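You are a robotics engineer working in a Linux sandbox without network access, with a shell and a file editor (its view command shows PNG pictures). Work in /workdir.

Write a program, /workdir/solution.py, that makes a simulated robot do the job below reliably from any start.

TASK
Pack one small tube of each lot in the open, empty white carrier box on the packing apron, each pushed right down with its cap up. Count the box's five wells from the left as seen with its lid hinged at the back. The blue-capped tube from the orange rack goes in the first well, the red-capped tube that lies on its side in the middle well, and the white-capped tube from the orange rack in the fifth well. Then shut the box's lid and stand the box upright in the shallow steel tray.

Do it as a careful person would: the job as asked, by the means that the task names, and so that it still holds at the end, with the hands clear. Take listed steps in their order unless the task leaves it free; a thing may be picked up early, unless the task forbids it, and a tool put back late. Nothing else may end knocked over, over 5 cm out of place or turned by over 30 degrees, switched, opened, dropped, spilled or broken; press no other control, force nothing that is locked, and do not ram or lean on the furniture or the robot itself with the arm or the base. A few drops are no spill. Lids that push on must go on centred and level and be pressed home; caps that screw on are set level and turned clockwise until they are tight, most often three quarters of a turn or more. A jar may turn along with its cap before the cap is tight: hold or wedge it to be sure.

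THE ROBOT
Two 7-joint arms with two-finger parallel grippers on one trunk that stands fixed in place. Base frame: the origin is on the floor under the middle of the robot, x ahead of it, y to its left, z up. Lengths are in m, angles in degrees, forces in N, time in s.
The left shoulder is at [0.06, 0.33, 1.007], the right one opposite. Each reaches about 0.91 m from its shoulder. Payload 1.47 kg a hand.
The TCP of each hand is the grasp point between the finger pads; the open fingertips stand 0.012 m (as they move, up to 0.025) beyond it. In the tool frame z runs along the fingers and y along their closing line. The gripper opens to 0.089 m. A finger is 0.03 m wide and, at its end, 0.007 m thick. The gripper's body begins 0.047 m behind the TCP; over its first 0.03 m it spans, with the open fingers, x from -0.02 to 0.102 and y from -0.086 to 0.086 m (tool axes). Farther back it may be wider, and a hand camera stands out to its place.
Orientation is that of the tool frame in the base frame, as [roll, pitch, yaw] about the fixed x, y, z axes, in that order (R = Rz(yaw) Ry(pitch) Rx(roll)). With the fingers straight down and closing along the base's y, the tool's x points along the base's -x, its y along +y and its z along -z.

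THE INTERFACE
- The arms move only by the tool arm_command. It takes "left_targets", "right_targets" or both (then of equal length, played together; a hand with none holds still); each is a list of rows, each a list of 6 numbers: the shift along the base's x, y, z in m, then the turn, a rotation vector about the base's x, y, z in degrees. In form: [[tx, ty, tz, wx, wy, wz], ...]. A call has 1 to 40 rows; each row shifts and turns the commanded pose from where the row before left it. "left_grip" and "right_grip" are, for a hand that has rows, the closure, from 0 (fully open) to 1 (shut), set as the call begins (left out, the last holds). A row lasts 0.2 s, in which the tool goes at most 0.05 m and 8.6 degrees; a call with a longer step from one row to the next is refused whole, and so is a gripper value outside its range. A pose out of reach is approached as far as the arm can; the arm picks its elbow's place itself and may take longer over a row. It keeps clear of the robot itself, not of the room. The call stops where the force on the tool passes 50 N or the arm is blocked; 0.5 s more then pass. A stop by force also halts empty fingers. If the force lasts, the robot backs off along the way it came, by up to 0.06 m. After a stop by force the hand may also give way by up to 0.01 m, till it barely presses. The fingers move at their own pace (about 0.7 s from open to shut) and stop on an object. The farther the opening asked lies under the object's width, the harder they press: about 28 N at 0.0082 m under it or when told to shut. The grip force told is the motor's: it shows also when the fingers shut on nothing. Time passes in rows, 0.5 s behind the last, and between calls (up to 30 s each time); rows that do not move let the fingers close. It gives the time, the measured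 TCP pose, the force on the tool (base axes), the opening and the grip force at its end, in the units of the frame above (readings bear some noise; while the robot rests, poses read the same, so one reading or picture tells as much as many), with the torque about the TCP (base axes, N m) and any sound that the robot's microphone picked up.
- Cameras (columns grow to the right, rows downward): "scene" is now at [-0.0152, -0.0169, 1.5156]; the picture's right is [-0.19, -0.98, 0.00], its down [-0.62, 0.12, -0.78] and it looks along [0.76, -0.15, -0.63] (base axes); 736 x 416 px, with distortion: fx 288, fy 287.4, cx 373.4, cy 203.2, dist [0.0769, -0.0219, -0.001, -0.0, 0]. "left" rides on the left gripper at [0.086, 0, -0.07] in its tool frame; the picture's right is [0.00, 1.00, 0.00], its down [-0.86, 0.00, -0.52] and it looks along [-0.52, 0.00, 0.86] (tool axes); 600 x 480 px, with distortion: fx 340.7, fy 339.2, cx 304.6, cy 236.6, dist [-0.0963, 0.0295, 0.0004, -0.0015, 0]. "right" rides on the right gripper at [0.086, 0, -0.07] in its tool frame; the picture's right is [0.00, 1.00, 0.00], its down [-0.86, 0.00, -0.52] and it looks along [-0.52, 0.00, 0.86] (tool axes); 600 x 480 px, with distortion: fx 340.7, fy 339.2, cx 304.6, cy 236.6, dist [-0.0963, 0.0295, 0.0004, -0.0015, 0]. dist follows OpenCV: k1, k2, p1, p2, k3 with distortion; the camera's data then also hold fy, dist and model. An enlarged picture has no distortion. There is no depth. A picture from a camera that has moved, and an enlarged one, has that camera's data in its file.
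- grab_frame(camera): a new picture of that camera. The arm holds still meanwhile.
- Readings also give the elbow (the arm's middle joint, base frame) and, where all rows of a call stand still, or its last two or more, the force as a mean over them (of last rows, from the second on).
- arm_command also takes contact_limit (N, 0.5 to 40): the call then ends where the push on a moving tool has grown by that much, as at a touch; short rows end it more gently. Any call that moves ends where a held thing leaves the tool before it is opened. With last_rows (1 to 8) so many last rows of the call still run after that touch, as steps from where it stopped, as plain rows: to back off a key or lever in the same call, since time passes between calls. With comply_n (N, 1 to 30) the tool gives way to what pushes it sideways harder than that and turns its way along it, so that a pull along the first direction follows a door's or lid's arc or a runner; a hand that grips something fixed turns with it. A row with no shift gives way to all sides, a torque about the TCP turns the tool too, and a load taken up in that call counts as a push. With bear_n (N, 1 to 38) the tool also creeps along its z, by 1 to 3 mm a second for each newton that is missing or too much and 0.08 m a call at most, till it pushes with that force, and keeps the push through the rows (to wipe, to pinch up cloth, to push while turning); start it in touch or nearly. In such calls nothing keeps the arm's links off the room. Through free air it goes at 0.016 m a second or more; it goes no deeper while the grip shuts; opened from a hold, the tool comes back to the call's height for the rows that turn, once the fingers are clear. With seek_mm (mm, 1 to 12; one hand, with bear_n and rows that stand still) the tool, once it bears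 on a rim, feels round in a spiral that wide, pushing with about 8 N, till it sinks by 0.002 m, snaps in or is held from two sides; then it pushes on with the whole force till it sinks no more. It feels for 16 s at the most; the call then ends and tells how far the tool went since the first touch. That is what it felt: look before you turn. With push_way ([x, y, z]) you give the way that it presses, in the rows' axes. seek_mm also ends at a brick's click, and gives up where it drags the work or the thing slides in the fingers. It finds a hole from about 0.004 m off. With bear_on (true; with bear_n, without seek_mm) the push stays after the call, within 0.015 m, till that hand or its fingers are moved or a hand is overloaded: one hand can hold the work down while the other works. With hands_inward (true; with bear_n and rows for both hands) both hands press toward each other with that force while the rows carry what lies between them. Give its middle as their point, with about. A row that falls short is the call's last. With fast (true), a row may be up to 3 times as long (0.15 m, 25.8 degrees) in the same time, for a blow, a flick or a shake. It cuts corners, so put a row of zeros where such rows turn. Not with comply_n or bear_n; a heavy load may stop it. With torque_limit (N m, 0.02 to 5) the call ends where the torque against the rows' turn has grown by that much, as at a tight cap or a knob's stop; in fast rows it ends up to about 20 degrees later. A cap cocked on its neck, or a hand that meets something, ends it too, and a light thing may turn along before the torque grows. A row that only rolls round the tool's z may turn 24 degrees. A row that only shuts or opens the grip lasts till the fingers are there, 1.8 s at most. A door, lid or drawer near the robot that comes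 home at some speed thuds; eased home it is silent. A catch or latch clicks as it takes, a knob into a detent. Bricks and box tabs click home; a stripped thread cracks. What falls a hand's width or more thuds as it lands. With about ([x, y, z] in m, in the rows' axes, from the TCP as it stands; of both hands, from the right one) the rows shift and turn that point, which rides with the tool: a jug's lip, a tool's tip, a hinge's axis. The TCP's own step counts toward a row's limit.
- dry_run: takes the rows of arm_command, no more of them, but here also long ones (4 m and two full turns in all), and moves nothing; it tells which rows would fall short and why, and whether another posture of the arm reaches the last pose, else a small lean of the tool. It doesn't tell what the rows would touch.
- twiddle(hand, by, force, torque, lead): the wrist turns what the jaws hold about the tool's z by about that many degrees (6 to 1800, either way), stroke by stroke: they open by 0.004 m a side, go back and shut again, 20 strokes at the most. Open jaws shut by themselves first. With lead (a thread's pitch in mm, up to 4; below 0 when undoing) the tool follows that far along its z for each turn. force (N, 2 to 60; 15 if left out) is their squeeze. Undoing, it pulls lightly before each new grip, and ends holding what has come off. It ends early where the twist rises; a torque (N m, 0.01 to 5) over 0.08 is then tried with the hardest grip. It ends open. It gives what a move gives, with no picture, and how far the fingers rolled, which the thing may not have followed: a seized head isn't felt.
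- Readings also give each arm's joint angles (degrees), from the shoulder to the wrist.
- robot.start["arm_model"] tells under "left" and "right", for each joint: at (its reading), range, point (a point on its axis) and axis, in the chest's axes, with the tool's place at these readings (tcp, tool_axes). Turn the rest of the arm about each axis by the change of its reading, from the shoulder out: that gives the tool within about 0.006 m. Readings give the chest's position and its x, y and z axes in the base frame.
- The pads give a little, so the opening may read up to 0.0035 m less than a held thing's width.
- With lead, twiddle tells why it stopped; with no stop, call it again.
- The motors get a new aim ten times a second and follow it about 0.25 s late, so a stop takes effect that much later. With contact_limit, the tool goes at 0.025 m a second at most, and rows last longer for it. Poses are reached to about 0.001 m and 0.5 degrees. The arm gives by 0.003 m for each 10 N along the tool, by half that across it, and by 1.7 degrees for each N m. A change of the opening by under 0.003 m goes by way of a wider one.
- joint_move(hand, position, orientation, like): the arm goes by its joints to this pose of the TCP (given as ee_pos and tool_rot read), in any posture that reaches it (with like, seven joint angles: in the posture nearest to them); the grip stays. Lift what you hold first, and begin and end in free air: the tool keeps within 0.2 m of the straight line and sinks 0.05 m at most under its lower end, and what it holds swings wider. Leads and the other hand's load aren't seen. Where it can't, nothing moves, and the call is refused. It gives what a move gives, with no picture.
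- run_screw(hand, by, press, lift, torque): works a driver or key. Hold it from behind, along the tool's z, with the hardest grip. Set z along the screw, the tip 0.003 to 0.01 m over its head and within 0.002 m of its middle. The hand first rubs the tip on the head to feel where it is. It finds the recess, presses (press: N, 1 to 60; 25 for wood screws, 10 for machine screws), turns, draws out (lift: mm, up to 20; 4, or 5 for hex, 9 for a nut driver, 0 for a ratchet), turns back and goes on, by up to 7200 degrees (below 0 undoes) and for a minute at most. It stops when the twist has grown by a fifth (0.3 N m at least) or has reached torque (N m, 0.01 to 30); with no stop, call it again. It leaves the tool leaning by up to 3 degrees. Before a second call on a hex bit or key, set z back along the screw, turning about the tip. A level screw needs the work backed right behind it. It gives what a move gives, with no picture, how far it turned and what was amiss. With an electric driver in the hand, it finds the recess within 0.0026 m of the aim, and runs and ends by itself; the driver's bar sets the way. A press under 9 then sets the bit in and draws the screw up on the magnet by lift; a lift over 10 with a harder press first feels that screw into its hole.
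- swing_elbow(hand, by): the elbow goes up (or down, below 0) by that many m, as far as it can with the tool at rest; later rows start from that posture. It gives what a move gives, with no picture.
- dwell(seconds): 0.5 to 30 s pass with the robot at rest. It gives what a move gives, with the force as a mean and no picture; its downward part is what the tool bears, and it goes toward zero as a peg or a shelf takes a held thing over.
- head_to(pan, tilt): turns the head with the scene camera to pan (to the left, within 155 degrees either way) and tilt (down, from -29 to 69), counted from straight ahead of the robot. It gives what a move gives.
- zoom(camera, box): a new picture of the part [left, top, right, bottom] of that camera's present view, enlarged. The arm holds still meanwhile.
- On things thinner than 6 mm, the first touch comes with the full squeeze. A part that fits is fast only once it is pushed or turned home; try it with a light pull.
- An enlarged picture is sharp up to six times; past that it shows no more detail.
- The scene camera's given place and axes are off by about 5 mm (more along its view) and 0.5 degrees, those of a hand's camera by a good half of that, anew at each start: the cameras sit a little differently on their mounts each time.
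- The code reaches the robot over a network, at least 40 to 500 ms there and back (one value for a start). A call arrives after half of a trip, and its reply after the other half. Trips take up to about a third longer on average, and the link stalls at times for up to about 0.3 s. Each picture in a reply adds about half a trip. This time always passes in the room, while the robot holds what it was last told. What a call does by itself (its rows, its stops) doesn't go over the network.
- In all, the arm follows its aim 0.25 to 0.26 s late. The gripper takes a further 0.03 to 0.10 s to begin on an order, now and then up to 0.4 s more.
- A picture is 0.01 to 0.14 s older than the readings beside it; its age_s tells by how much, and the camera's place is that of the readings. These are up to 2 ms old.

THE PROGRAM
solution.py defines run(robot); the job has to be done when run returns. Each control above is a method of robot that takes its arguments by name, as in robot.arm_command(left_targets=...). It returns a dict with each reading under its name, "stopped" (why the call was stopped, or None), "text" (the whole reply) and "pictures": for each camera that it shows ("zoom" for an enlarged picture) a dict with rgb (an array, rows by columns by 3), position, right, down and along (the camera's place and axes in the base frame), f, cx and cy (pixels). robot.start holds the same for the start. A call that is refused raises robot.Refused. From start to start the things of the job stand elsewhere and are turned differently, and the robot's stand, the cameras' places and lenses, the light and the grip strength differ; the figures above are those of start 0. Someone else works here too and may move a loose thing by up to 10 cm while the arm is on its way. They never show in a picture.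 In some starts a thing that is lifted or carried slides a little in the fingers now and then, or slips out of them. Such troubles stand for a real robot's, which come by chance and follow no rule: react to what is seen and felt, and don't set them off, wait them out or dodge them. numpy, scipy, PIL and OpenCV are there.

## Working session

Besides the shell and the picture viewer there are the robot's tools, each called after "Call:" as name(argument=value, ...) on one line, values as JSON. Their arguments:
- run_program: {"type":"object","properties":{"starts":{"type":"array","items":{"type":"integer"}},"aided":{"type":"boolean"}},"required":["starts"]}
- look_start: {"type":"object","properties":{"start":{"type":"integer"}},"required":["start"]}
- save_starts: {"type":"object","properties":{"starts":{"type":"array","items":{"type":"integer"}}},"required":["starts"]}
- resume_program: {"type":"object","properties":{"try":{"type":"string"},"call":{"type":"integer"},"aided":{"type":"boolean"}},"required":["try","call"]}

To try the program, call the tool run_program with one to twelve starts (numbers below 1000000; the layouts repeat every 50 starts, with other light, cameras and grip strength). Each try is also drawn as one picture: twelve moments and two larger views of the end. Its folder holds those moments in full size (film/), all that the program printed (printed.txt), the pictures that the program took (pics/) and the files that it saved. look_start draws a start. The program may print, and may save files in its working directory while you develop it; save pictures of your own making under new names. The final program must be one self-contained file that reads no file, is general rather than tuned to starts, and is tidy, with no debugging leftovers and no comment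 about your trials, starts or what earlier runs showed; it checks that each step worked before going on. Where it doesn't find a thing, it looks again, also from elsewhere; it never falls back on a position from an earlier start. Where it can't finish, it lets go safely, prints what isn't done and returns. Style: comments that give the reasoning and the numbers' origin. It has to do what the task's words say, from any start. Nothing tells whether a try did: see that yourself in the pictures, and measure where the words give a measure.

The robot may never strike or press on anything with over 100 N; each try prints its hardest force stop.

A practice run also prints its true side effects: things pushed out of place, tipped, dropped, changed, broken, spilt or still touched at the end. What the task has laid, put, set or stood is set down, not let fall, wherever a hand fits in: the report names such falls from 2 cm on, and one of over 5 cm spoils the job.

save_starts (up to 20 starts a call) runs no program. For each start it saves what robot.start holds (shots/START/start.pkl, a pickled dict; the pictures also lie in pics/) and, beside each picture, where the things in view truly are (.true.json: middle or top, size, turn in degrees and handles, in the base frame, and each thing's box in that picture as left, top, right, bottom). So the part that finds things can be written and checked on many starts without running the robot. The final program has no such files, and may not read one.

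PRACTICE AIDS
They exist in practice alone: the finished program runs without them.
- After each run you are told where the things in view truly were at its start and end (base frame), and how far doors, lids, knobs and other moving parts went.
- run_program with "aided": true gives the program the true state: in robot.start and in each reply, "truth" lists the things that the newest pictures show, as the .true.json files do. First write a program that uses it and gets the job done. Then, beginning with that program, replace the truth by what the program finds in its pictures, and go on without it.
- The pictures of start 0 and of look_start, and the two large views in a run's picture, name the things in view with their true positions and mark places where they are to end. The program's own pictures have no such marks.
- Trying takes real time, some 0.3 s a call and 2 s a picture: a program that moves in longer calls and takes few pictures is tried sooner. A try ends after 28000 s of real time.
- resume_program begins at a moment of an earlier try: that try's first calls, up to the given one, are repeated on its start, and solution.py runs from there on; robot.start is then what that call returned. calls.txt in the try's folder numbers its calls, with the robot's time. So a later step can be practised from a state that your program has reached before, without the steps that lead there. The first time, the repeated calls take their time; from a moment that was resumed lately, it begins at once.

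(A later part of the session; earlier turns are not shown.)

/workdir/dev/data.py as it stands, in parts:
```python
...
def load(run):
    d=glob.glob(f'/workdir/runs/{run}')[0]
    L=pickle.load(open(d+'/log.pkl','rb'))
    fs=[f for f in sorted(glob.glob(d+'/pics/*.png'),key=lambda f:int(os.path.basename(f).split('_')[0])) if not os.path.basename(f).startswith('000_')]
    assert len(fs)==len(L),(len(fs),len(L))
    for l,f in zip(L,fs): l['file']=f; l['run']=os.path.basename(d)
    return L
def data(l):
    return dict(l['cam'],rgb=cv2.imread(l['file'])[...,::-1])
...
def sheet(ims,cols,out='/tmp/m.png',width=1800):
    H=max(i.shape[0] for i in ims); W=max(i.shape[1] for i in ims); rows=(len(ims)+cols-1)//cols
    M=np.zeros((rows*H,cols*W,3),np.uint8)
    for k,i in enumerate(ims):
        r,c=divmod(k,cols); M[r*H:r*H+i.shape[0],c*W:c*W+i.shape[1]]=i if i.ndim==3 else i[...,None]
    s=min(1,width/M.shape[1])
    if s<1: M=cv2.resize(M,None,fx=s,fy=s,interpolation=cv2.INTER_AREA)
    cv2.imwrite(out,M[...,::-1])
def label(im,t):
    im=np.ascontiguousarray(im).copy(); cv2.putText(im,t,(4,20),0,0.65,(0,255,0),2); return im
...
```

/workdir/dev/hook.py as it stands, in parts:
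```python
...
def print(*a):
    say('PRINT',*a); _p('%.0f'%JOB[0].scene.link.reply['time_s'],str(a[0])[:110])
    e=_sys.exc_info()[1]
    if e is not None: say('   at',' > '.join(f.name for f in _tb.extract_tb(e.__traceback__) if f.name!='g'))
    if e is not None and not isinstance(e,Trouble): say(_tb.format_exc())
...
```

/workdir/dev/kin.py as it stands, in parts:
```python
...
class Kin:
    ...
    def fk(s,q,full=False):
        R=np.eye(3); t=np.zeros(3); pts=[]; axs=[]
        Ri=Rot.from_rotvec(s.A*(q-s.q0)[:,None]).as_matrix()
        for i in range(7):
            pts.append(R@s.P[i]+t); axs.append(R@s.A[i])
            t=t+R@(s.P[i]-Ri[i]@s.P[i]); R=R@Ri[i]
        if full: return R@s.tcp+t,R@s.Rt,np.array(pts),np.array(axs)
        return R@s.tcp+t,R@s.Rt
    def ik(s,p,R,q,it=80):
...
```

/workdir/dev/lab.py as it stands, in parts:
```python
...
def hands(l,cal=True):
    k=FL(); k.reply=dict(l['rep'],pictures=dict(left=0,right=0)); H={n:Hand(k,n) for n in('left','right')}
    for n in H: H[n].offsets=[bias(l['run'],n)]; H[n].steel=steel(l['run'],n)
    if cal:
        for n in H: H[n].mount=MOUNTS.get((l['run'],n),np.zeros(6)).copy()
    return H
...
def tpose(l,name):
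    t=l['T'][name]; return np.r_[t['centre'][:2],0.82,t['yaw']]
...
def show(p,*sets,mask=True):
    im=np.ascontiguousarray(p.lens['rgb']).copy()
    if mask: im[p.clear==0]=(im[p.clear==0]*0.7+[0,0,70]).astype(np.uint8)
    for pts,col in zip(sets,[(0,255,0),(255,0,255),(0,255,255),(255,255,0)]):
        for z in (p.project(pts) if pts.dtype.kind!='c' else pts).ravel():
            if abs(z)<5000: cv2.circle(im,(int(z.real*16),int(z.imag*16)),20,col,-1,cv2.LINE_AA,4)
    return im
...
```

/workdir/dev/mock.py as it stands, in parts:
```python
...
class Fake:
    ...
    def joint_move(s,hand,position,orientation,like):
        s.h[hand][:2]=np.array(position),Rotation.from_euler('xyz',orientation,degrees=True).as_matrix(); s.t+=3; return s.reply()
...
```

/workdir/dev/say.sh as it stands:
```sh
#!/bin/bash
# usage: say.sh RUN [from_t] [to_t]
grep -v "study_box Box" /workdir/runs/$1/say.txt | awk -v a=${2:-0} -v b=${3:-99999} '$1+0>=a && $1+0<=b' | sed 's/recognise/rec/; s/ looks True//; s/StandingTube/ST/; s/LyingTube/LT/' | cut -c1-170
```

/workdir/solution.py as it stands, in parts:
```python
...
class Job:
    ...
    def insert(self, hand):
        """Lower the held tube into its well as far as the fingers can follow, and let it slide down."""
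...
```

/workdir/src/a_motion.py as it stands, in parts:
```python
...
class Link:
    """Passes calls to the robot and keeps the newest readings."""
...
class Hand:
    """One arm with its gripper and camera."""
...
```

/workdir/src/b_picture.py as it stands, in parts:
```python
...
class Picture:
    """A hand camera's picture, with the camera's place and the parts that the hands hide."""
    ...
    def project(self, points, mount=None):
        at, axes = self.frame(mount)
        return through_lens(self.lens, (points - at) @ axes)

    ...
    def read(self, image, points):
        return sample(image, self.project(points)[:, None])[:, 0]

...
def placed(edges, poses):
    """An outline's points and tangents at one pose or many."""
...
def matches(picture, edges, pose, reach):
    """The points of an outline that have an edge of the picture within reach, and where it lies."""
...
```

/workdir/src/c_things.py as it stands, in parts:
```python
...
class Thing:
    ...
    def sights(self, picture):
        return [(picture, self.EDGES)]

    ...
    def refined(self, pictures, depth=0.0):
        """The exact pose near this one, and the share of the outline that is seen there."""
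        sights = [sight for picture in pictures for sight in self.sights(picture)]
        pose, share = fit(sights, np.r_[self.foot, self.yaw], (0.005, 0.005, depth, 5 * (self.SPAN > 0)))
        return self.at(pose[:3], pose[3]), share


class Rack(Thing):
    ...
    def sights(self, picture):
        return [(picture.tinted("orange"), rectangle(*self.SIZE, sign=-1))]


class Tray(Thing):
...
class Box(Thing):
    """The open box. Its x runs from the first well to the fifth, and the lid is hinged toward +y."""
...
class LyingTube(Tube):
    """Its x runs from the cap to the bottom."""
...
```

```bash
cd /workdir && cat > dev/calls.py <<'E'
import pickle,sys,numpy as np,glob
def calls(run):
    out=[]
    with open(glob.glob(f'/workdir/runs/{run}/calls.pkl')[0],'rb') as f:
        try:
            while True: out.append(pickle.load(f))
        except EOFError: return out
if __name__=='__main__':
    a,b=float(sys.argv[2]),float(sys.argv[3])
    for c in calls(sys.argv[1]):
        r=c['rep']
        if c['control'] in('arm_command','joint_move','swing_elbow') and a<=r['time_s']<=b:
            k=c['k']; h=k.get('hand') or('left' if 'left_targets' in k else 'right')
            rows=np.array(k.get(h+'_targets',[[0]*6]))
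            print(c['n'],r['time_s'],c['control'][:5],h[0],len(rows),np.round(rows.sum(0)[:3],3).tolist(),'->',np.round(r[h+'_ee_pos'],3).tolist(),np.round(r[h+'_tool_rot']).astype(int).tolist(),'q',np.round(r[h+'_joint angles']).astype(int).tolist(),'el',np.round(r[h+'_elbow'],2).tolist(),(r['stopped'] or '')[:60])
            if '-t' in sys.argv: print('     ',r['text'][:int(sys.argv[-1])])
E
python3 dev/calls.py 020_start1 20 64; echo; python3 dev/calls.py 020_start4 44 68;echo; python3 dev/calls.py 020_start19 280 294; python3 dev/calls.py 020_start1 61 63 -t 900; cat dev/kin.py; python3 - <<'E'
import pickle
s=pickle.load(open('/workdir/shots/0/start.pkl','rb'))
for k,v in s['arm_model']['left'].items(): print(k,v)
E
```

```text
19 21.7 arm_c l 5 [0.107, -0.019, -0.114] -> [0.637, 0.11, 0.986] [180, -32, -21] q [25, 9, -4, 116, 2, 22, -1] el [0.15, 0.29, 1.29] 
22 25.4 arm_c l 10 [0.042, 0.04, -0.051] -> [0.68, 0.15, 0.935] [-180, -45, -96] q [-7, 39, 14, 78, 39, 71, -108] el [0.28, 0.35, 1.2] 
25 28.7 arm_c l 7 [-0.011, -0.044, 0.02] -> [0.667, 0.108, 0.955] [-180, -12, -59] q [19, 28, -2, 84, 10, 59, -46] el [0.23, 0.27, 1.24] 
28 32.4 arm_c l 10 [-0.004, -0.015, -0.001] -> [0.664, 0.092, 0.953] [180, -12, 17] q [38, 30, -18, 82, 2, 59, 39] el [0.22, 0.23, 1.23] 
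31 35.6 arm_c l 7 [-0.022, -0.039, -0.018] -> [0.642, 0.053, 0.936] [-180, -45, 54] q [66, 44, -40, 79, -21, 66, 99] el [0.18, 0.13, 1.19] 
34 43.2 arm_c l 7 [-0.048, 0.045, -0.001] -> [0.594, 0.097, 0.934] [180, -55, 0] q [85, 18, -65, 124, -108, 7, 133] el [0.12, 0.22, 1.28] 
37 48.3 arm_c l 6 [0.012, 0.001, -0.068] -> [0.607, 0.098, 0.866] [180, -55, -1] q [68, 26, -46, 118, -128, 10, 157] el [0.16, 0.19, 1.25] 
38 50.6 arm_c l 5 [0.02, -0.0, -0.014] -> [0.626, 0.098, 0.852] [180, -55, -1] q [57, 28, -36, 115, -128, 12, 156] el [0.18, 0.2, 1.25] 
39 52.2 arm_c l 1 [0.0, 0.0, 0.0] -> [0.626, 0.098, 0.852] [180, -55, -1] q [57, 28, -36, 115, -128, 12, 156] el [0.18, 0.2, 1.25] 
40 53.0 arm_c l 1 [0.0, 0.0, 0.007] -> [0.625, 0.098, 0.857] [180, -55, -1] q [58, 27, -37, 115, -127, 11, 154] el [0.18, 0.2, 1.25] 
41 61.7 arm_c l 27 [-0.002, -0.21, 0.001] -> [0.598, -0.082, 0.861] [180, -55, -89] q [14, 79, 25, 26, -148, -62, 94] el [0.34, 0.24, 1.02] 
42 62.4 arm_c r 1 [0.0, 0.0, 0.0] -> [0.5, -0.38, 1.05] [-180, -35, 0] q [-7, -30, -1, 146, 8, 30, -14] el [-0.04, -0.32, 1.29] 

34 47.6 arm_c l 5 [-0.044, 0.02, -0.0] -> [0.64, 0.05, 0.934] [-180, -55, 17] q [72, 27, -44, 110, -63, 27, 107] el [0.15, 0.18, 1.25] 
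37 52.9 arm_c l 5 [0.012, 0.004, -0.069] -> [0.652, 0.055, 0.866] [-180, -55, 17] q [70, 38, -45, 108, -65, 20, 116] el [0.17, 0.15, 1.21] 
38 53.7 arm_c l 1 [0.0, -0.001, -0.0] -> [0.653, 0.053, 0.866] [-180, -55, 17] q [70, 38, -45, 108, -65, 20, 116] el [0.17, 0.15, 1.21] 
39 55.4 arm_c l 5 [0.019, 0.006, -0.015] -> [0.671, 0.061, 0.851] [-180, -55, 17] q [67, 42, -45, 105, -65, 17, 116] el [0.18, 0.14, 1.2] 
40 57.2 arm_c l 1 [0.0, 0.0, 0.0] -> [0.671, 0.061, 0.851] [-180, -55, 17] q [67, 42, -45, 105, -65, 17, 116] el [0.18, 0.14, 1.2] 
41 58.0 arm_c l 1 [0.0, 0.0, 0.007] -> [0.671, 0.061, 0.856] [-180, -55, 17] q [67, 41, -44, 105, -64, 18, 115] el [0.18, 0.14, 1.2] 
42 66.5 arm_c l 25 [-0.01, -0.113, 0.002] -> [0.649, -0.038, 0.861] [180, -55, -79] q [21, 74, -23, 39, -97, -66, 82] el [0.35, 0.24, 1.04] 
43 67.3 arm_c r 1 [0.0, 0.0, 0.0] -> [0.5, -0.38, 1.05] [-180, -35, 0] q [-7, -30, 0, 146, 9, 30, -14] el [-0.04, -0.32, 1.29] 

206 281.3 arm_c r 8 [0.0, 0.0, -0.014] -> [0.566, -0.24, 0.899] [-180, -30, 1] q [12, 0, -3, 141, -23, 9, 29] el [0.11, -0.32, 1.3] 
207 282.3 arm_c r 1 [0.0, 0.0, 0.0] -> [0.565, -0.24, 0.899] [-180, -30, 1] q [12, 0, -3, 141, -23, 9, 30] el [0.11, -0.32, 1.3] 
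208 283.5 arm_c r 3 [-0.01, -0.0, 0.02] -> [0.555, -0.24, 0.92] [-180, -30, 1] q [12, -4, -3, 142, -20, 12, 27] el [0.09, -0.32, 1.3] 
209 284.9 arm_c r 3 [-0.04, -0.0, 0.04] -> [0.516, -0.24, 0.958] [-180, -30, 1] q [14, -16, -3, 147, -17, 20, 25] el [0.03, -0.34, 1.3] 
210 285.9 arm_c r 2 [0.0, 0.0, 0.032] -> [0.516, -0.241, 0.991] [-180, -30, 1] q [15, -20, -3, 144, -14, 26, 23] el [0.01, -0.34, 1.3] 
211 287.4 joint r 1 [0, 0, 0] -> [0.5, -0.381, 1.05] [180, -35, 0] q [-7, -30, 0, 145, 8, 30, -14] el [-0.04, -0.32, 1.28] 
212 289.4 arm_c l 6 [0.001, -0.058, -0.026] -> [0.579, -0.167, 0.934] [180, -35, -89] q [175, -58, -115, 80, -32, 45, -37] el [0.32, 0.31, 1.14] 
216 292.9 arm_c l 3 [-0.0, -0.072, -0.001] -> [0.579, -0.186, 0.933] [-180, -35, -90] q [175, -74, -96, 74, -60, 57, -25] el [0.35, 0.3, 1.08] 
41 61.7 arm_c l 27 [-0.002, -0.21, 0.001] -> [0.598, -0.082, 0.861] [180, -55, -89] q [14, 79, 25, 26, -148, -62, 94] el [0.34, 0.24, 1.02] 
      time_s: 61.7
left_ee_pos: [0.5985, -0.0815, 0.8612]
left_tool_rot: [179.8, -55.1, -89.4]
left_contact_force: [0.4, 0.2, -0.8]
left_torque: [-0.01, 0.0, -0.01]
left_opening: 0.0219
left_grip_force: 16.9
left_joint angles: [14.1, 79.3, 24.8, 26.0, -147.9, -62.0, 93.7]
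left_elbow: [0.344, 0.2383, 1.0154]
left hand out of reach, approached as far as the arm can: row 25 (row 25: the arm is stretched; short by 0.009 m and 0.0 degrees)
right_ee_pos: [0.5001, -0.38, 1.0499]
right_tool_rot: [-179.9, -35.0, 0.1]
right_contact_force: [0.2, 0.2, 0.0]
right_torque: [0.01, -0.01, -0.01]
right_opening: 0.0887
right_grip_force: 0.1
right_joint angles: [-6.8, -30.3, -0.9, 145.7, 8.3, 30.2, -13.7]
right_elbow: [-0.0421, -0.3198, 1.2875]
left joints allow a turn about the tool's z of: [270.0, -90.0]
chest position: [0.0, 0.0, 1.007]
chest axes: [[1.0, -0.0001, 0.0], [0.0001, 1.0, 0.0], [0.0, 0.0, 1.0]]
hea
42 62.4 arm_c r 1 [0.0, 0.0, 0.0] -> [0.5, -0.38, 1.05] [-180, -35, 0] q [-7, -30, -1, 146, 8, 30, -14] el [-0.04, -0.32, 1.29] 
      time_s: 62.4
left_ee_pos: [0.5986, -0.0811, 0.8616]
left_tool_rot: [179.8, -55.1, -89.4]
left_contact_force: [-0.1, -1.0, -0.1]
left_mean force: [-0.16, -0.06, -0.15]
left_torque: [0.0, -0.03, -0.02]
left_opening: 0.0219
left_grip_force: 16.5
left_joint angles: [14.0, 79.2, 24.9, 26.1, -147.9, -62.0, 93.6]
left_elbow: [0.3417, 0.2365, 1.0164]
right_ee_pos: [0.5001, -0.38, 1.0499]
right_tool_rot: [-179.9, -35.0, 0.1]
right_contact_force: [0.9, -0.5, 0.2]
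right_mean force: [0.41, 0.29, 0.23]
right_torque: [-0.02, 0.0, 0.01]
right_opening: 0.0887
right_grip_force: 0.1
right_joint angles: [-6.8, -30.3, -0.9, 145.7, 8.3, 30.2, -13.7]
right_elbow: [-0.0421, -0.3198, 1.2875]
right joints allow a turn about the tool's z of: [230.0, -210.0]
chest position: [0.0, 0.0, 1.007]
chest axes: [[1.0, 0.0, 0.0], [0.0, 1.0, 0.0], [0.0, 0.0, 1.0]]
head pan, tilt: [-21.7, 41.7]
import numpy as np, pickle
from scipy.spatial.transform import Rotation as Rot
from scipy.optimize import least_squares
class Kin:
    def __init__(s, m, chest=(0,0,1.007)):
        s.q0=np.radians(m['at']); s.lim=np.radians(m['range'])
        s.P=np.array(m['point'])+chest; s.A=np.array(m['axis']); s.A/=np.linalg.norm(s.A,axis=1)[:,None]
        s.tcp=np.array(m['tcp'])+chest; s.Rt=Rot.from_matrix(np.array(m['tool_axes']).T).as_matrix()
    def fk(s,q,full=False):
        R=np.eye(3); t=np.zeros(3); pts=[]; axs=[]
        Ri=Rot.from_rotvec(s.A*(q-s.q0)[:,None]).as_matrix()
        for i in range(7):
            pts.append(R@s.P[i]+t); axs.append(R@s.A[i])
            t=t+R@(s.P[i]-Ri[i]@s.P[i]); R=R@Ri[i]
        if full: return R@s.tcp+t,R@s.Rt,np.array(pts),np.array(axs)
        return R@s.tcp+t,R@s.Rt
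    def ik(s,p,R,q,it=80):
        q=q.copy()
        for _ in range(it):
            pp,RR,pts,axs=s.fk(q,True)
            e=np.r_[p-pp,0.3*Rot.from_matrix(R@RR.T).as_rotvec()]
            if np.linalg.norm(e)<2e-4: return q,True
            J=np.vstack([np.cross(axs,pp-pts).T,0.3*axs.T])
            dq=J.T@np.linalg.solve(J@J.T+1e-4*np.eye(6),e)
            dq*=min(1,0.3/np.abs(dq).max())
            q=np.clip(q+dq,s.lim[:,0],s.lim[:,1])
        return q,False
if __name__=='__main__':
    d=pickle.load(open('shots/0/start.pkl','rb'))
    np.set_printoptions(precision=4,suppress=True)
    for h in('left','right'):
        k=Kin(d['arm_model'][h])
        p,R,pts,axs=k.fk(np.zeros(7),True); print(h,p,R,pts,axs,sep='\n')
        print(np.linalg.norm(np.diff(pts,axis=0),axis=1))
    k=Kin(d['arm_model']['left']); print(k.fk(np.radians([166.6, -53.8, -118.0, 54.6, -45.4, 91.9, -147.3])))
    for q4 in range(0,60,5):
        p,R,pts,axs=k.fk(np.radians([0,0,0,q4,0,0,0]),True); print(q4,np.linalg.norm(pts[4]-pts[0]))
at [86.28, -42.34, -43.38, 110.03, -28.3, 101.9, -134.97]
range [[-175.0, 175.0], [-116.0, 118.0], [-175.0, 175.0], [-3.0, 181.0], [-175.0, 175.0], [-95.0, 178.0], [-175.0, 175.0]]
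point [[0.06, 0.33, 0.0], [0.06, 0.33, 0.0], [0.0472, 0.5269, 0.2166], [0.085, 0.5011, 0.2423], [0.3378, 0.3, 0.3799], [0.3378, 0.3, 0.3799], [0.3917, 0.2463, 0.283]]
axis [[0.0, 0.0, -1.0], [0.9979, 0.0649, 0.0], [0.0437, -0.6722, -0.7391], [0.6924, 0.5537, -0.4626], [-0.6916, 0.692, -0.2069], [0.7071, 0.7071, 0.0014], [-0.0015, -0.0004, 1.0]]
slides [False, False, False, False, False, False, False]
tcp [0.3919, 0.2464, 0.1332]
tool_axes [[-1.0, -0.0006, -0.0015], [-0.0006, 1.0, 0.0004], [0.0015, 0.0004, -1.0]]
```

```bash
cd /workdir && cat > /tmp/t.py <<'E'
import sys; sys.path.insert(0,'/workdir/dev')
from calls import calls
from kin import *
np.set_printoptions(precision=0,suppress=True,linewidth=200)
d=pickle.load(open('/workdir/shots/0/start.pkl','rb')); K={h:Kin(d['arm_model'][h]) for h in('left','right')}
D=[]
for run in('020_start19','020_start17','020_start4','020_start1'):
    C=calls(run)
    for a,c in zip(C,C[1:]):
        if c['control']=='arm_command' and 'left_ee_pos' in c['rep'] and not c['rep']['stopped']:
            h='left' if 'left_targets' in c['k'] else 'right'
            prev=[x for x in C[:c['n']-1] if 'left_ee_pos' in x['rep']][-1]['rep']
            rows=np.array(c['k'][h+'_targets'])
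            if np.abs(rows[:,:3]).sum()+np.abs(rows[:,3:]).sum()/300>0.12 and 'out of reach' not in c['rep']['text']: D.append((run,c['n'],h,np.radians(prev[h+'_joint angles']),rows,np.radians(c['rep'][h+'_joint angles'])))
pickle.dump(D,open('/tmp/D.pkl','wb'))
def sim(k,q,rows):
    p,R=k.fk(q)
    for r in rows:
        for _ in range(2):
            p=p+r[:3]/2; R=Rot.from_rotvec(r[3:]/2,degrees=True).as_matrix()@R
            q,ok=k.ik(p,R,q,10)
    return q
E=[]
for run,n,h,q0,rows,q1 in D:
    q=sim(K[h],q0,rows); E.append(np.degrees(np.abs(q-q1).max()))
    if len(E)<30: print(run[4:],n,h[0],len(rows),np.degrees(q0),np.degrees(q1),np.degrees(q-q1))
print(len(E),np.percentile(E,[25,50,75,90,100]))
E
python3 /tmp/t.py
cat > dev/ex10.py <<'E'

def run(robot):
    import time
    robot.start['pictures']=dict(left=0,right=0)
    link=Link(robot); L,R=Hand(link,'left'),Hand(link,'right')
    for rows in ([[0.032,0,-0.08,0,0,0],[0,-0.21,0,0,0,-89]],[[0.032,0,-0.08,0,0,0],[0,-0.1,0,0,0,-44],[0,-0.11,0,0,0,-45]],[[0.032,0,-0.08,0,0,0],[0,-0.1,0,0,0,0]]):
        r=robot.dry_run(left_targets=rows); print({k:v for k,v in r.items() if k!='truth'})
    for like in ([30,30,0,100,0,40,0],[30,30,0,100,90,40,-60],[-10,60,60,100,0,40,0],[70,60,-60,100,0,40,0]):
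        r=robot.joint_move(hand='left',position=[0.594,0.097,1.0],orientation=[180,-55,0],like=like); print(like,r['left_joint angles'],r['time_s'])
        print(robot.dry_run(left_targets=[[0.032,0,-0.146,0,0,0],[0,-0.21,0,0,0,-89]])['text'])
E
cat src/a_motion.py dev/ex10.py > solution.py
```

```text
start19 18 l 4 [ 25. -18.   3. 128. -29.  36.  46.] [ 32.  -1.  -9. 128.  -0.  21.   0.] [ 1.  0. -1.  0. -0. -0. -0.]
start19 21 l 10 [ 32.  -1.  -9. 128.  -0.  21.   0.] [  13.   28.  -13.   93.   53.   76. -119.] [-1. -0.  1.  0. -0. -0.  0.]
start19 24 l 7 [  13.   28.  -13.   93.   53.   76. -119.] [ 39.  18. -22. 100.  18.  55. -52.] [ 1.  1. -1. -1.  1.  1. -0.]
start19 27 l 10 [ 39.  18. -22. 100.  18.  55. -52.] [ 58.  21. -37.  99.   7.  54.  36.] [-0. -0.  0.  0. -1. -0.  1.]
start19 30 l 7 [ 58.  21. -37.  99.   7.  54.  35.] [ 85.  40. -55.  96. -16.  60.  98.] [-0. -1.  1. -0. -1.  0.  1.]
start19 33 l 10 [ 85.  40. -55.  96. -16.  60.  98.] [ 55.   8. -33. 118.  10.  30.  -8.] [ 1.  0. -1.  0.  1. -0. -1.]
start19 42 l 24 [ 50.  18. -26. 122.  25.  18. -21.] [ 73.  57. -39.  64.  15.  51.  46.] [ 1.  0. -1.  0.  1. -0. -0.]
start19 50 r 6 [ -7. -30.  -0. 146.   8.  30. -13.] [  0. -14.  13. 141.   7.  21.  -5.] [-0. -0.  0.  0.  0. -0. -0.]
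start19 53 r 10 [  0. -14.  13. 141.   8.  21.  -6.] [-14.  28.  60. 108. -66.  88. 131.] [ 0. -0. -1. -0.  0. -1. -0.]
start19 56 r 7 [-14.  28.  60. 108. -66.  88. 130.] [-58.  30.  86. 113. -45.  63.  71.] [ 1. -2. -1.  0.  1. -1. -1.]
start19 59 r 10 [-58.  30.  86. 113. -45.  63.  71.] [-66.  53.  96. 113. -53.  69.  -5.] [ 0.  0. -0. -0. -0.  0.  0.]
start19 62 r 7 [-66.  53.  96. 112. -53.  69.  -5.] [-75.  86.  98. 110. -46.  69. -58.] [-0.  0.  0. -0. -0.  0.  0.]
start19 67 r 7 [ -7. -30.  -0. 146.   9.  30. -14.] [ -9.   7.  18. 121. -24.  18.  28.] [-1. -0.  1.  1. -0. -1.  0.]
start19 78 r 22 [ -6.  21.  15. 112. -27.  19.  30.] [ 11.  -1.   5. 142. -40.  12.  53.] [-1. -0.  1. -0. -0.  0. -0.]
start19 79 l 16 [ -7. -30.  -0. 146.   8.  30. -13.] [ 143.  -60. -105.  110.   39.   26. -111.] [ 0.  1. -0. -0.  1.  0. -1.]
start19 102 l 6 [ 143.  -60. -104.  110.   39.   26. -111.] [ 175.  -61. -112.   79.  -36.   47.  -35.] [ -0.   9. -11.   3.  17.  -5.  -8.]
start19 114 l 13 [ -7. -30.  -0. 146.   9.  30. -14.] [ 27.  28.  -8.  90.  46.  61. -98.] [ 1.  0. -1. -1.  0.  1. -0.]
start19 117 l 4 [ 27.  28.  -8.  91.  46.  61. -98.] [  15.   36.    2.   95.   72.   62. -124.] [ 1. -0. -1.  0.  0.  0. -0.]
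start19 126 l 23 [  15.   39.    2.   95.   72.   61. -126.] [  68.   44.  -20.   77.  -14.   46. -115.] [ 1.  0. -1.  0.  1. -0. -0.]
start19 127 r 16 [ -7. -30.  -0. 146.   8.  30. -14.] [ 106.  -58. -112.   98.   22.   76. -111.] [-0.  1. -0.  0.  1.  0. -0.]
start19 147 r 6 [ 106.  -58. -112.   98.   22.   76. -111.] [ 118.  -30. -114.  111.    9.   57.  -95.] [-0. -0.  0.  0. -0. -0.  0.]
start19 161 r 8 [ -7. -30.  -0. 146.   8.  30. -14.] [ -5.  10.  20. 117. -26.  20.  30.] [-1.  0.  1.  0. -1. -1.  0.]
start19 164 r 3 [ -5.  10.  20. 117. -26.  20.  30.] [ -3.  23.  19. 108. -27.  22.  29.] [ 0. -0.  0. -0. -1.  1.  1.]
start19 172 r 24 [ -1.  24.  17. 108. -29.  21.  30.] [  9.  -3.  -1. 147. -31.   8.  37.] [-0. -0.  0.  0.  0. -0.  0.]
start19 173 l 16 [ -8. -30.   0. 146.   9.  30. -14.] [ 152.  -63. -105.  105.   37.   20. -109.] [ 0.  1. -1. -0.  2.  0. -2.]
start19 212 l 6 [ 152.  -63. -105.  105.   37.   20. -109.] [ 175.  -58. -115.   80.  -32.   45.  -37.] [-0.  6. -8.  1. 11. -3. -6.]
start19 233 r 4 [ 15. -27.  -3. 137. -17.  31.  23.] [ 24. -14. -11. 142.  -7.  20.   5.] [ 1.  0. -0. -0. -0.  0.  0.]
start19 236 r 10 [ 24. -14. -11. 142.  -7.  20.   5.] [ 14.  17.  24. 109. -54.  75. 125.] [-0.  0.  0. -0. -0.  0. -0.]
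start19 239 r 7 [ 14.  17.  24. 109. -54.  75. 125.] [ -5.   5.  22. 116. -13.  51.  50.] [-1.  0.  1. -0. -0.  0. -0.]
203 [  1.   1.   1.   3. 227.]
```

Call:
resume_program(try="020_start1", call=34)

```text
start 1: the program ran to its end; ended at 59 s after 11 calls; force stops 0; side effects: none; picture: runs/021_start1/film.png
truly, at the start (base frame, m): small tube middle [0.757, -0.186, 0.846], turned -90.0 degrees; first well of the carrier box in dial pocket 4 top [0.645, 0.098, 0.822], turned -1.0 degrees; racked small tube middle [0.757, -0.108, 0.846], turned -90.0 degrees; last well of the carrier box in dial pocket 4 top [0.705, 0.096, 0.822], turned -1.0 degrees; red-capped old-lot tube middle [0.653, 0.003, 0.826], turned 0.0 degrees; middle well of the carrier box in dial pocket 4 top [0.675, 0.097, 0.822], turned -1.0 degrees; box lid middle [0.675, 0.114, 0.883], turned to 120.0 degrees (shut 0.0, open 115.0); carrier box middle [0.675, 0.097, 0.845], turned -1.0 degrees; steel tray middle [0.577, -0.357, 0.828], turned -107.0 degrees
truly, at the end (base frame, m): small tube middle [0.757, -0.186, 0.846], turned -90.0 degrees; first well of the carrier box in dial pocket 4 top [0.645, 0.098, 0.822], turned -1.0 degrees; racked small tube middle [0.757, -0.108, 0.846], turned -90.0 degrees; last well of the carrier box in dial pocket 4 top [0.705, 0.096, 0.822], turned -1.0 degrees; red-capped old-lot tube middle [0.653, 0.003, 0.826], turned 0.0 degrees; middle well of the carrier box in dial pocket 4 top [0.675, 0.097, 0.822], turned -1.0 degrees; box lid middle [0.675, 0.114, 0.883], turned to 120.0 degrees (shut 0.0, open 115.0); carrier box middle [0.675, 0.097, 0.845], turned -1.0 degrees; steel tray middle [0.577, -0.357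, 0.828], turned -107.0 degrees; top drawer middle [0.592, 0.14, 0.655], slid to 0.0 (shut 0.0, open 0.34); tube rack middle [0.77, -0.16, 0.831], turned -90.0 degrees; print button middle [0.763, -0.565, 0.9], slid to -0.0 (shut 0.0, open 0.004); check button middle [0.795, 0.399, 0.895], slid to -0.0 (shut 0.0, open 0.004); hex key middle [0.95, 0.16, 0.822], turned -100.0 degrees; label printer middle [0.801, -0.535, 0.857], turned -90.0 degrees; printer lid middle [0.841, -0.535, 0.902], turned to -0.0 degrees (shut 0.0, open 105.0)
truly, parts that move: box lid turns from 0 (shut) to 115 (open) degrees: 120 at the start, 120 to 120 on the way, 120 at the end; top drawer slides from 0 (shut) to 340 (open) mm: 0 at the start, 0 to 0 on the way, 0 at the end; check scale tare button slides from 0 (shut) to 2 (open) mm: -0 at the start, -0 to -0 on the way, -0 at the end; print button slides from 0 (shut) to 4 (open) mm: -0 at the start, -0 to -0 on the way, -0 at the end; printer lid turns from 0 (shut) to 105 (open) degrees: -0 at the start, -0 to -0 on the way, -0 at the end; box lid turns from 0 (shut) to 115 (open) degrees: 120 at the start, 120 to 120 on the way, 120 at the end; box lid turns from 0 (shut) to 115 (open) degrees: -0 at the start, -0 to -0 on the way, -0 at the end; index button slides from 0 (shut) to 4 (open) mm: -0 at the start, -0 to -0 on the way, -0 at the end
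{'stopped': None, 'text': 'left hand would fall short: row 2 (row 2: the arm is stretched; short by 0.02 m and 8.0 degrees; another posture of the arm reaches the last pose)', 'left hand would fall short': 'row 2 (row 2: the arm is stretched; short by 0.02 m and 8.0 degrees; another posture of the arm reaches the last pose)', 'pictures': {}}
{'stopped': None, 'text': 'left hand would fall short: row 3 (row 3: the arm is stretched; short by 0.022 m and 9.0 degrees; another posture of the arm reaches the last pose)', 'left hand would fall short': 'row 3 (row 3: the arm is stretched; short by 0.022 m and 9.0 degrees; another posture of the arm reaches the last pose)', 'pictures': {}}
{'stopped': None, 'text': 'every row is in reach', 'every row is in reach': '', 'pictures': {}}
[30, 30, 0, 100, 0, 40, 0] [15.8, 16.9, 31.5, 114.8, 90.9, -42.2, -68.7] 47.1
every row is in reach
[30, 30, 0, 100, 90, 40, -60] [90.5, 25.4, -58.3, 107.7, 137.6, -19.4, -101.1] 49.8
every row is in reach
[-10, 60, 60, 100, 0, 40, 0] [-69.0, -23.9, 85.9, 130.6, -56.1, -1.4, 85.1] 54.9
left hand would fall short: row 2 (row 2: the arm is stretched; short by 0.018 m and 7.0 degrees; another posture of the arm reaches the last pose)
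[70, 60, -60, 100, 0, 40, 0] [113.3, 30.2, -89.0, 135.9, 2.7, -4.5, 35.2] 59.2
every row is in reach
```

```bash
cd /workdir && dev/say.sh 020_start1 380 545 | grep -v survey/rec; echo; dev/say.sh 020_start17 340 820 | grep -v "survey/rec \(Rack\|Tray\|Box\)" | cut -c1-150 | head -90
```

```text
 385.4    took right box opening 0.0784 yaw 29 lean 0 twist -1
 389.4    SET_DOWN right [0.619, -0.16, 0.867] yaw 0 lean 0 twist -17 [13.9, 26.7, 3.7, 96.8, -2.3, 56.3, 18.4]
 390.7    touch right set_down z 0.8725 [0.8, 0.4, 0.6]
 394.2    #98 stage/move/confirm/rec Box box [0.625, -0.161, 0.82] -90 share 0.51 n1 err [-0.14  0.49] 0.5 tilt 0 z 0.845
 394.2 PRINT Trouble: the box is not seen where it should be
 394.2    at attempt > work > stage > move > confirm
 394.2 CLEAR_UP
 431.6 studied right table 0.8203 [-0.83 -0.64  3.68] [-0.24  0.23  0.  ] err [-0.06  0.45] 0.4 tilt 0 z 0.845
 438.7 PICK blue
 442.2    #115 pick/confirm/rec ST blue [0.757, -0.186, 0.823] 0 share 0.91 n1 err [-0.36  0.03] 90.0 tilt 0 z 0.846
 444.4    #116 pick/confirm/rec ST blue [0.758, -0.186, 0.823] 0 share 0.98 n1 err [ 0.51 -0.04] 90.0 tilt 0 z 0.846
 450.3    took right blue opening 0.0131 yaw 4 lean 30 twist -8
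 450.3 INSERT right
 457.2 PRINT Trouble: the right hand lost what it held
 457.2    at attempt > work > insert > carry > go > send
 457.2 CLEAR_UP
 458.0 STOP stopped in row 1 (right hand): the held thing left the tool; the commanded pose is now the measured one
 458.0 PRINT Trouble: the left arm was stopped: stopped in row 1 (right hand): the held thing left the tool; the commanded pose is now the measured one
 458.0    at attempt > withdraw > release > send
 531.4 studied right table 0.8203 [-0.77 -0.99  3.45] [-0.37  0.17  0.  ] err [-0.12  0.6 ] 0.4 tilt 0 z 0.845
 531.4 MOVE box
 540.0    #169 stage/move/confirm/rec Box box [0.625, -0.161, 0.82] -90 share 0.59 n1 err [-0.06  0.49] 0.3 tilt 0 z 0.845
 540.0 PRINT Trouble: the box is not seen where it should be
 540.0    at attempt > work > stage > move > confirm
 540.0 CLEAR_UP

 345.9    SET_DOWN right [0.632, 0.03, 0.867] yaw 0 lean 0 twist -32 [24.1, 48.8, 14.3, 61.6, -11.2, 70.9, 37.3]
 347.9    touch right set_down z 0.8673 [0.3, -0.4, 0.9]
 352.6    #44 stage/move/confirm/rec Box box [0.635, 0.031, 0.82] -90 share 0.78 n1 err [ 0.48 -0.46] 0.1 tilt 0 z 0.845
 358.0 PICK white
 363.3    #45 pick/confirm/rec ST white [0.757, -0.059, 0.823] 0 share 1.00 n1 err [-0.05 -0.5 ] 90.0 tilt 0 z 0.846
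 367.7    #46 pick/confirm/rec ST white [0.757, -0.058, 0.823] 0 share 1.00 n1 err [ 0.28 -0.11] 90.0 tilt 0 z 0.846
 374.8    took right white opening 0.0124 yaw 13 lean 30 twist -8
 374.8 INSERT right
 377.3 STOP stopped in row 3 (right hand): the held thing left the tool; the commanded pose is now the measured one
 377.3 PRINT Trouble: the right hand lost what it held
 377.3    at attempt > work > insert > carry > shift > send
 377.3 CLEAR_UP
 378.4 STOP stopped in row 1 (right hand): the held thing left the tool; the commanded pose is now the measured one
 378.4 PRINT Trouble: the left arm was stopped: stopped in row 1 (right hand): the held thing left the tool; the commanded pose is now the measured on
 378.4    at attempt > withdraw > release > send
 395.3    #53 survey/rec ST white [0.756, -0.06, 0.823] 0 share 0.98 n1 err [ 0.15 -0.01] 91.0 tilt 0 z 0.846
 428.5 studied left table 0.8197 [-3.41 -0.55 -3.6 ] [-0.22 -0.1   0.01] err [ 0.56 -0.51] -0.3 tilt 0 z 0.845
 438.3 PICK white
 442.9    #59 pick/confirm/rec ST white [0.756, -0.06, 0.823] 0 share 1.00 n1 err [-0.11  0.09] 91.0 tilt 0 z 0.846
 446.9    #60 pick/confirm/rec ST white [0.756, -0.06, 0.823] 0 share 1.00 n1 err [0.04 0.36] 91.0 tilt 0 z 0.846
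 454.5    took right white opening 0.0124 yaw 13 lean 30 twist -8
 454.5 INSERT right
 463.3 STOP stopped in row 31 (right hand): the held thing left the tool; the commanded pose is now the measured one
 463.3 PRINT Trouble: the right hand lost what it held
 463.3    at attempt > work > insert > carry > go > send
 463.3 CLEAR_UP
 481.6    #69 survey/rec ST white [0.774, -0.049, 0.823] 0 share 0.16 n1 err [ 174.74 -103.92] 153.0 tilt 88 z 0.826
 481.6    #70 survey/rec ST white [0.763, -0.134, 0.823] 0 share 0.20 looks False n1 err [ 164.42 -188.71] 153.0 tilt 88 z 0.826
 481.6    #71 survey/rec ST white [0.764, -0.158, 0.823] 0 share 0.25 looks False n1 err [ 165.19 -212.87] 153.0 tilt 88 z 0.826
 481.6    #72 survey/rec ST white [0.762, -0.085, 0.823] 0 share 0.20 looks False n1 err [ 163.36 -140.31] 153.0 tilt 88 z 0.826
 481.6    #73 survey/rec LT white [0.6, 0.056, 0.82] 115 share 0.53 n1 err [0.94 0.54] -92.0 tilt 88 z 0.826
 481.6    #74 survey/rec LT white [0.676, 0.071, 0.82] -89 share 0.10 n1 err [76.76 16.31] 63.6 tilt 88 z 0.826
 481.6    #75 survey/rec LT white [0.676, 0.088, 0.82] -89 share 0.12 n1 err [76.75 33.32] 63.7 tilt 88 z 0.826
 481.6    #76 survey/rec LT white [0.6, 0.053, 0.82] 115 share 0.78 n1 err [ 0.76 -1.55] -92.1 tilt 88 z 0.826
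 528.2 studied left table 0.8197 [-2.71 -1.21 -3.44] [-0.42 -0.31 -0.06] err [ 0.51 -0.46] -0.2 tilt 0 z 0.845
 528.2 MOVE box
 537.0    #82 stage/move/confirm/rec Box box [0.636, 0.03, 0.82] -90 share 0.79 n1 err [ 0.51 -0.52] -0.3 tilt 0 z 0.845
 546.3    took left box opening 0.0796 yaw -0 lean 0 twist 27
 549.6    SET_DOWN left [0.632, -0.03, 0.867] yaw 0 lean 0 twist 32 [39.6, 47.8, -12.8, 63.2, 9.8, 69.6, 27.3]
 551.7    touch left set_down z 0.8667 [-0.9, -0.5, 0.9]
 556.6    #83 stage/move/confirm/rec Box box [0.636, -0.03, 0.82] -90 share 0.81 n1 err [-0.08  0.07] -0.5 tilt 0 z 0.845
 562.0 PICK white
 562.0 LAY_READY white
 562.0 MOVE white
 569.0    #84 pick/lay_ready/move/confirm/rec LT white [0.6, 0.054, 0.82] 115 share 0.74 n1 err [ 0.71 -0.77] -92.1 tilt 88 z 0.826
 583.5    touch right take z 0.8447 [-0.3, -0.3, -0.2]
 586.0    took right white opening 0.0102 yaw 115 lean 0 twist 79
 596.0    SET_DOWN right [0.599, 0.073, 0.844] yaw -90 lean 0 twist -127 [52.3, 50.4, -26.2, 64.8, 21.6, 69.1, 116.8]
 598.8    touch right set_down z 0.8462 [-0.8, 0.7, 0.7]
 603.5    #85 pick/lay_ready/move/confirm/rec LT white [0.6, 0.079, 0.82] -90 share 0.81 n1 err [0.48 0.79] -92.9 tilt 88 z 0.826
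 614.3    #86 pick/confirm/rec LT white [0.601, 0.079, 0.82] -90 share 0.90 n1 err [0.57 0.64] -93.1 tilt 88 z 0.826
 618.6    #87 pick/confirm/rec LT white [0.601, 0.079, 0.82] -90 share 0.69 n1 err [0.63 0.5 ] -93.0 tilt 88 z 0.826
 627.2    touch left take z 0.8455 [-0.2, -0.1, 0.5]
 629.9    took left white opening 0.0127 yaw -90 lean 60 twist -68
 629.9 INSERT left
 644.2    #89 insert/confirm/rec Box box [0.636, -0.03, 0.82] -90 share 0.64 n2 err [0.36 0.46] -0.3 tilt 0 z 0.845
 649.2 bottom [ 7.39  0.31 55.97] change [ 0.45 -0.48 -0.08]
 657.7    touch left insert z 0.9068 [-0.5, -0.4, -0.1]
 661.2    #93 insert/confirm/rec Box box [0.637, -0.03, 0.82] -90 share 0.63 n2 err [0.56 0.41] -0.2 tilt 0 z 0.845
 666.0 bottom [ 7.12  0.03 55.84] change [-0.27 -0.28 -0.13]
 685.4 PRESS right white
 689.6    #96 press/confirm/rec Box box [0.636, -0.03, 0.82] -90 share 1.00 n1 err [0.38 0.41] -0.4 tilt 0 z 0.845
 689.6    #97 press/rec ST white [0.636, -0.059, 0.822] 0 share 0.95 n1 err [ 0.28 -0.22] 51.0 tilt 0 z 0.845
 700.5    touch right press z 0.8975 [0.4, -1.0, 0.6]
 707.9 SHUT_LID
 713.4    #98 shut_lid/confirm/rec Box box [0.637, -0.03, 0.82] -90 share 0.96 n1 err [0.56 0.09] -0.4 tilt 0 z 0.845
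 723.9    took left box opening 0.0216 yaw -90 lean 55 twist -62
 741.0    touch right shut_lid z 0.8992 [-0.3, -0.7, 2.3]
 756.6 STAND_IN_TRAY
 760.3    #99 stand_in_tray/confirm/rec Tray tray [0.585, -0.171, 0.82] -24 share 0.75 n1 err [-0.43  1.02] -0.1 tilt 0 z 0.828
 760.3 MOVE box
 769.8    #100 stand_in_tray/move/confirm/rec ShutBox box [0.638, -0.03, 0.82] -92 share 1.00 n1 err [0.64 0.31] 0.3 tilt 0 z 0.845
 782.7    took left box opening 0.0216 yaw -92 lean 15 twist -60
 790.7    #101 stand_in_tray/move/confirm/rec Tray tray [0.584, -0.172, 0.82] -25 share 0.69 n1 err [-0.69  0.03] -0.8 tilt 0 z 0.828
 790.7    SET_DOWN left [0.579, -0.168, 0.876] yaw -24 lean 15 twist 20 [53.3, 43.9, -12.8, 68.1, 4.3, 54.5, 18.8]
 796.3    touch left set_down z 0.8807 [-0.6, 0.3, 0.0]
 801.1    #102 stand_in_tray/move/confirm/rec ShutBox box [0.585, -0.172, 0.824] -25 share 0.98 n1 err [-0.2 -0.4] -0.5 tilt 0 z 0.849
 810.2    #103 stand_in_tray/confirm/rec Tray tray [0.584, -0.172, 0.82] -24 share 0.80 n1 err [-0.96 -0.23] -0.5 tilt 0 z 0.828
 810.2    #104 stand_in_tray/confirm/rec ShutBox box [0.585, -0.173, 0.824] -24 share 1.00 n1 err [ 0.   -0.58] -0.4 tilt 0 z 0.849
 816.3 PRINT Done: the three tubes are packed, and the shut box stands in the tray.
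```

```bash
cd /workdir && cat >> dev/lab.py <<'E'
def livepic(l):
    H=hands(l,False)
    for n in H: H[n].mount=l['mount'][n]
    return Picture(data(l),H[l['hand']],H.values())
def overlay(l,thing,depth=0.0):
    p=livepic(l); t,share=thing.refined([p],depth); good=[];bad=[]
    for q,e in t.sights(p):
        pose=np.r_[t.foot,t.yaw]; P=placed(e,pose)[0]
        _,ee,found,nrm=matches(q,e,pose,0.0007); ok=np.abs(((q.project(placed(ee,pose)[0])-found)/nrm).real)<0.00042
        G=placed(ee[ok],pose)[0]; good.append(G); bad.append(np.array([x for x in P if not len(G) or np.linalg.norm(G-x,axis=1).min()>1e-6]).reshape(-1,3))
    return label(show(p,np.vstack(good),np.vstack(bad+[P[:1]+1])),f"{l['run'][:3]}/{l['run'][9:]} {l['tag'][-24:]} {share:.2f}")
E
cat > /tmp/t.py <<'E'
exec(open('/workdir/dev/lab.py').read())
ims=[]
def box(l): t=tpose(l,'carrier box'); return Box(np.r_[t[:2],l['table']],t[3],'box')
L=load('020_start1'); ims+=[overlay(L[k],box(L[k])) for k in(98,169)]
L=load('020_start17'); ims+=[overlay(L[k],box(L[k])) for k in(44,88,89)]
ims+=[overlay(L[73],LyingTube([0.6,0.056,0.82],115,'white')),overlay(L[84],LyingTube([0.6,0.054,0.82],115,'white')),overlay(L[87],LyingTube([0.601,0.079,0.82],-90,'white')),overlay(L[101],Tray([0.584,-0.172,0.82],-25,'tray'))]
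sheet(ims,3,width=1650)
E
python3 /tmp/t.py
```

```text
(no output)
```

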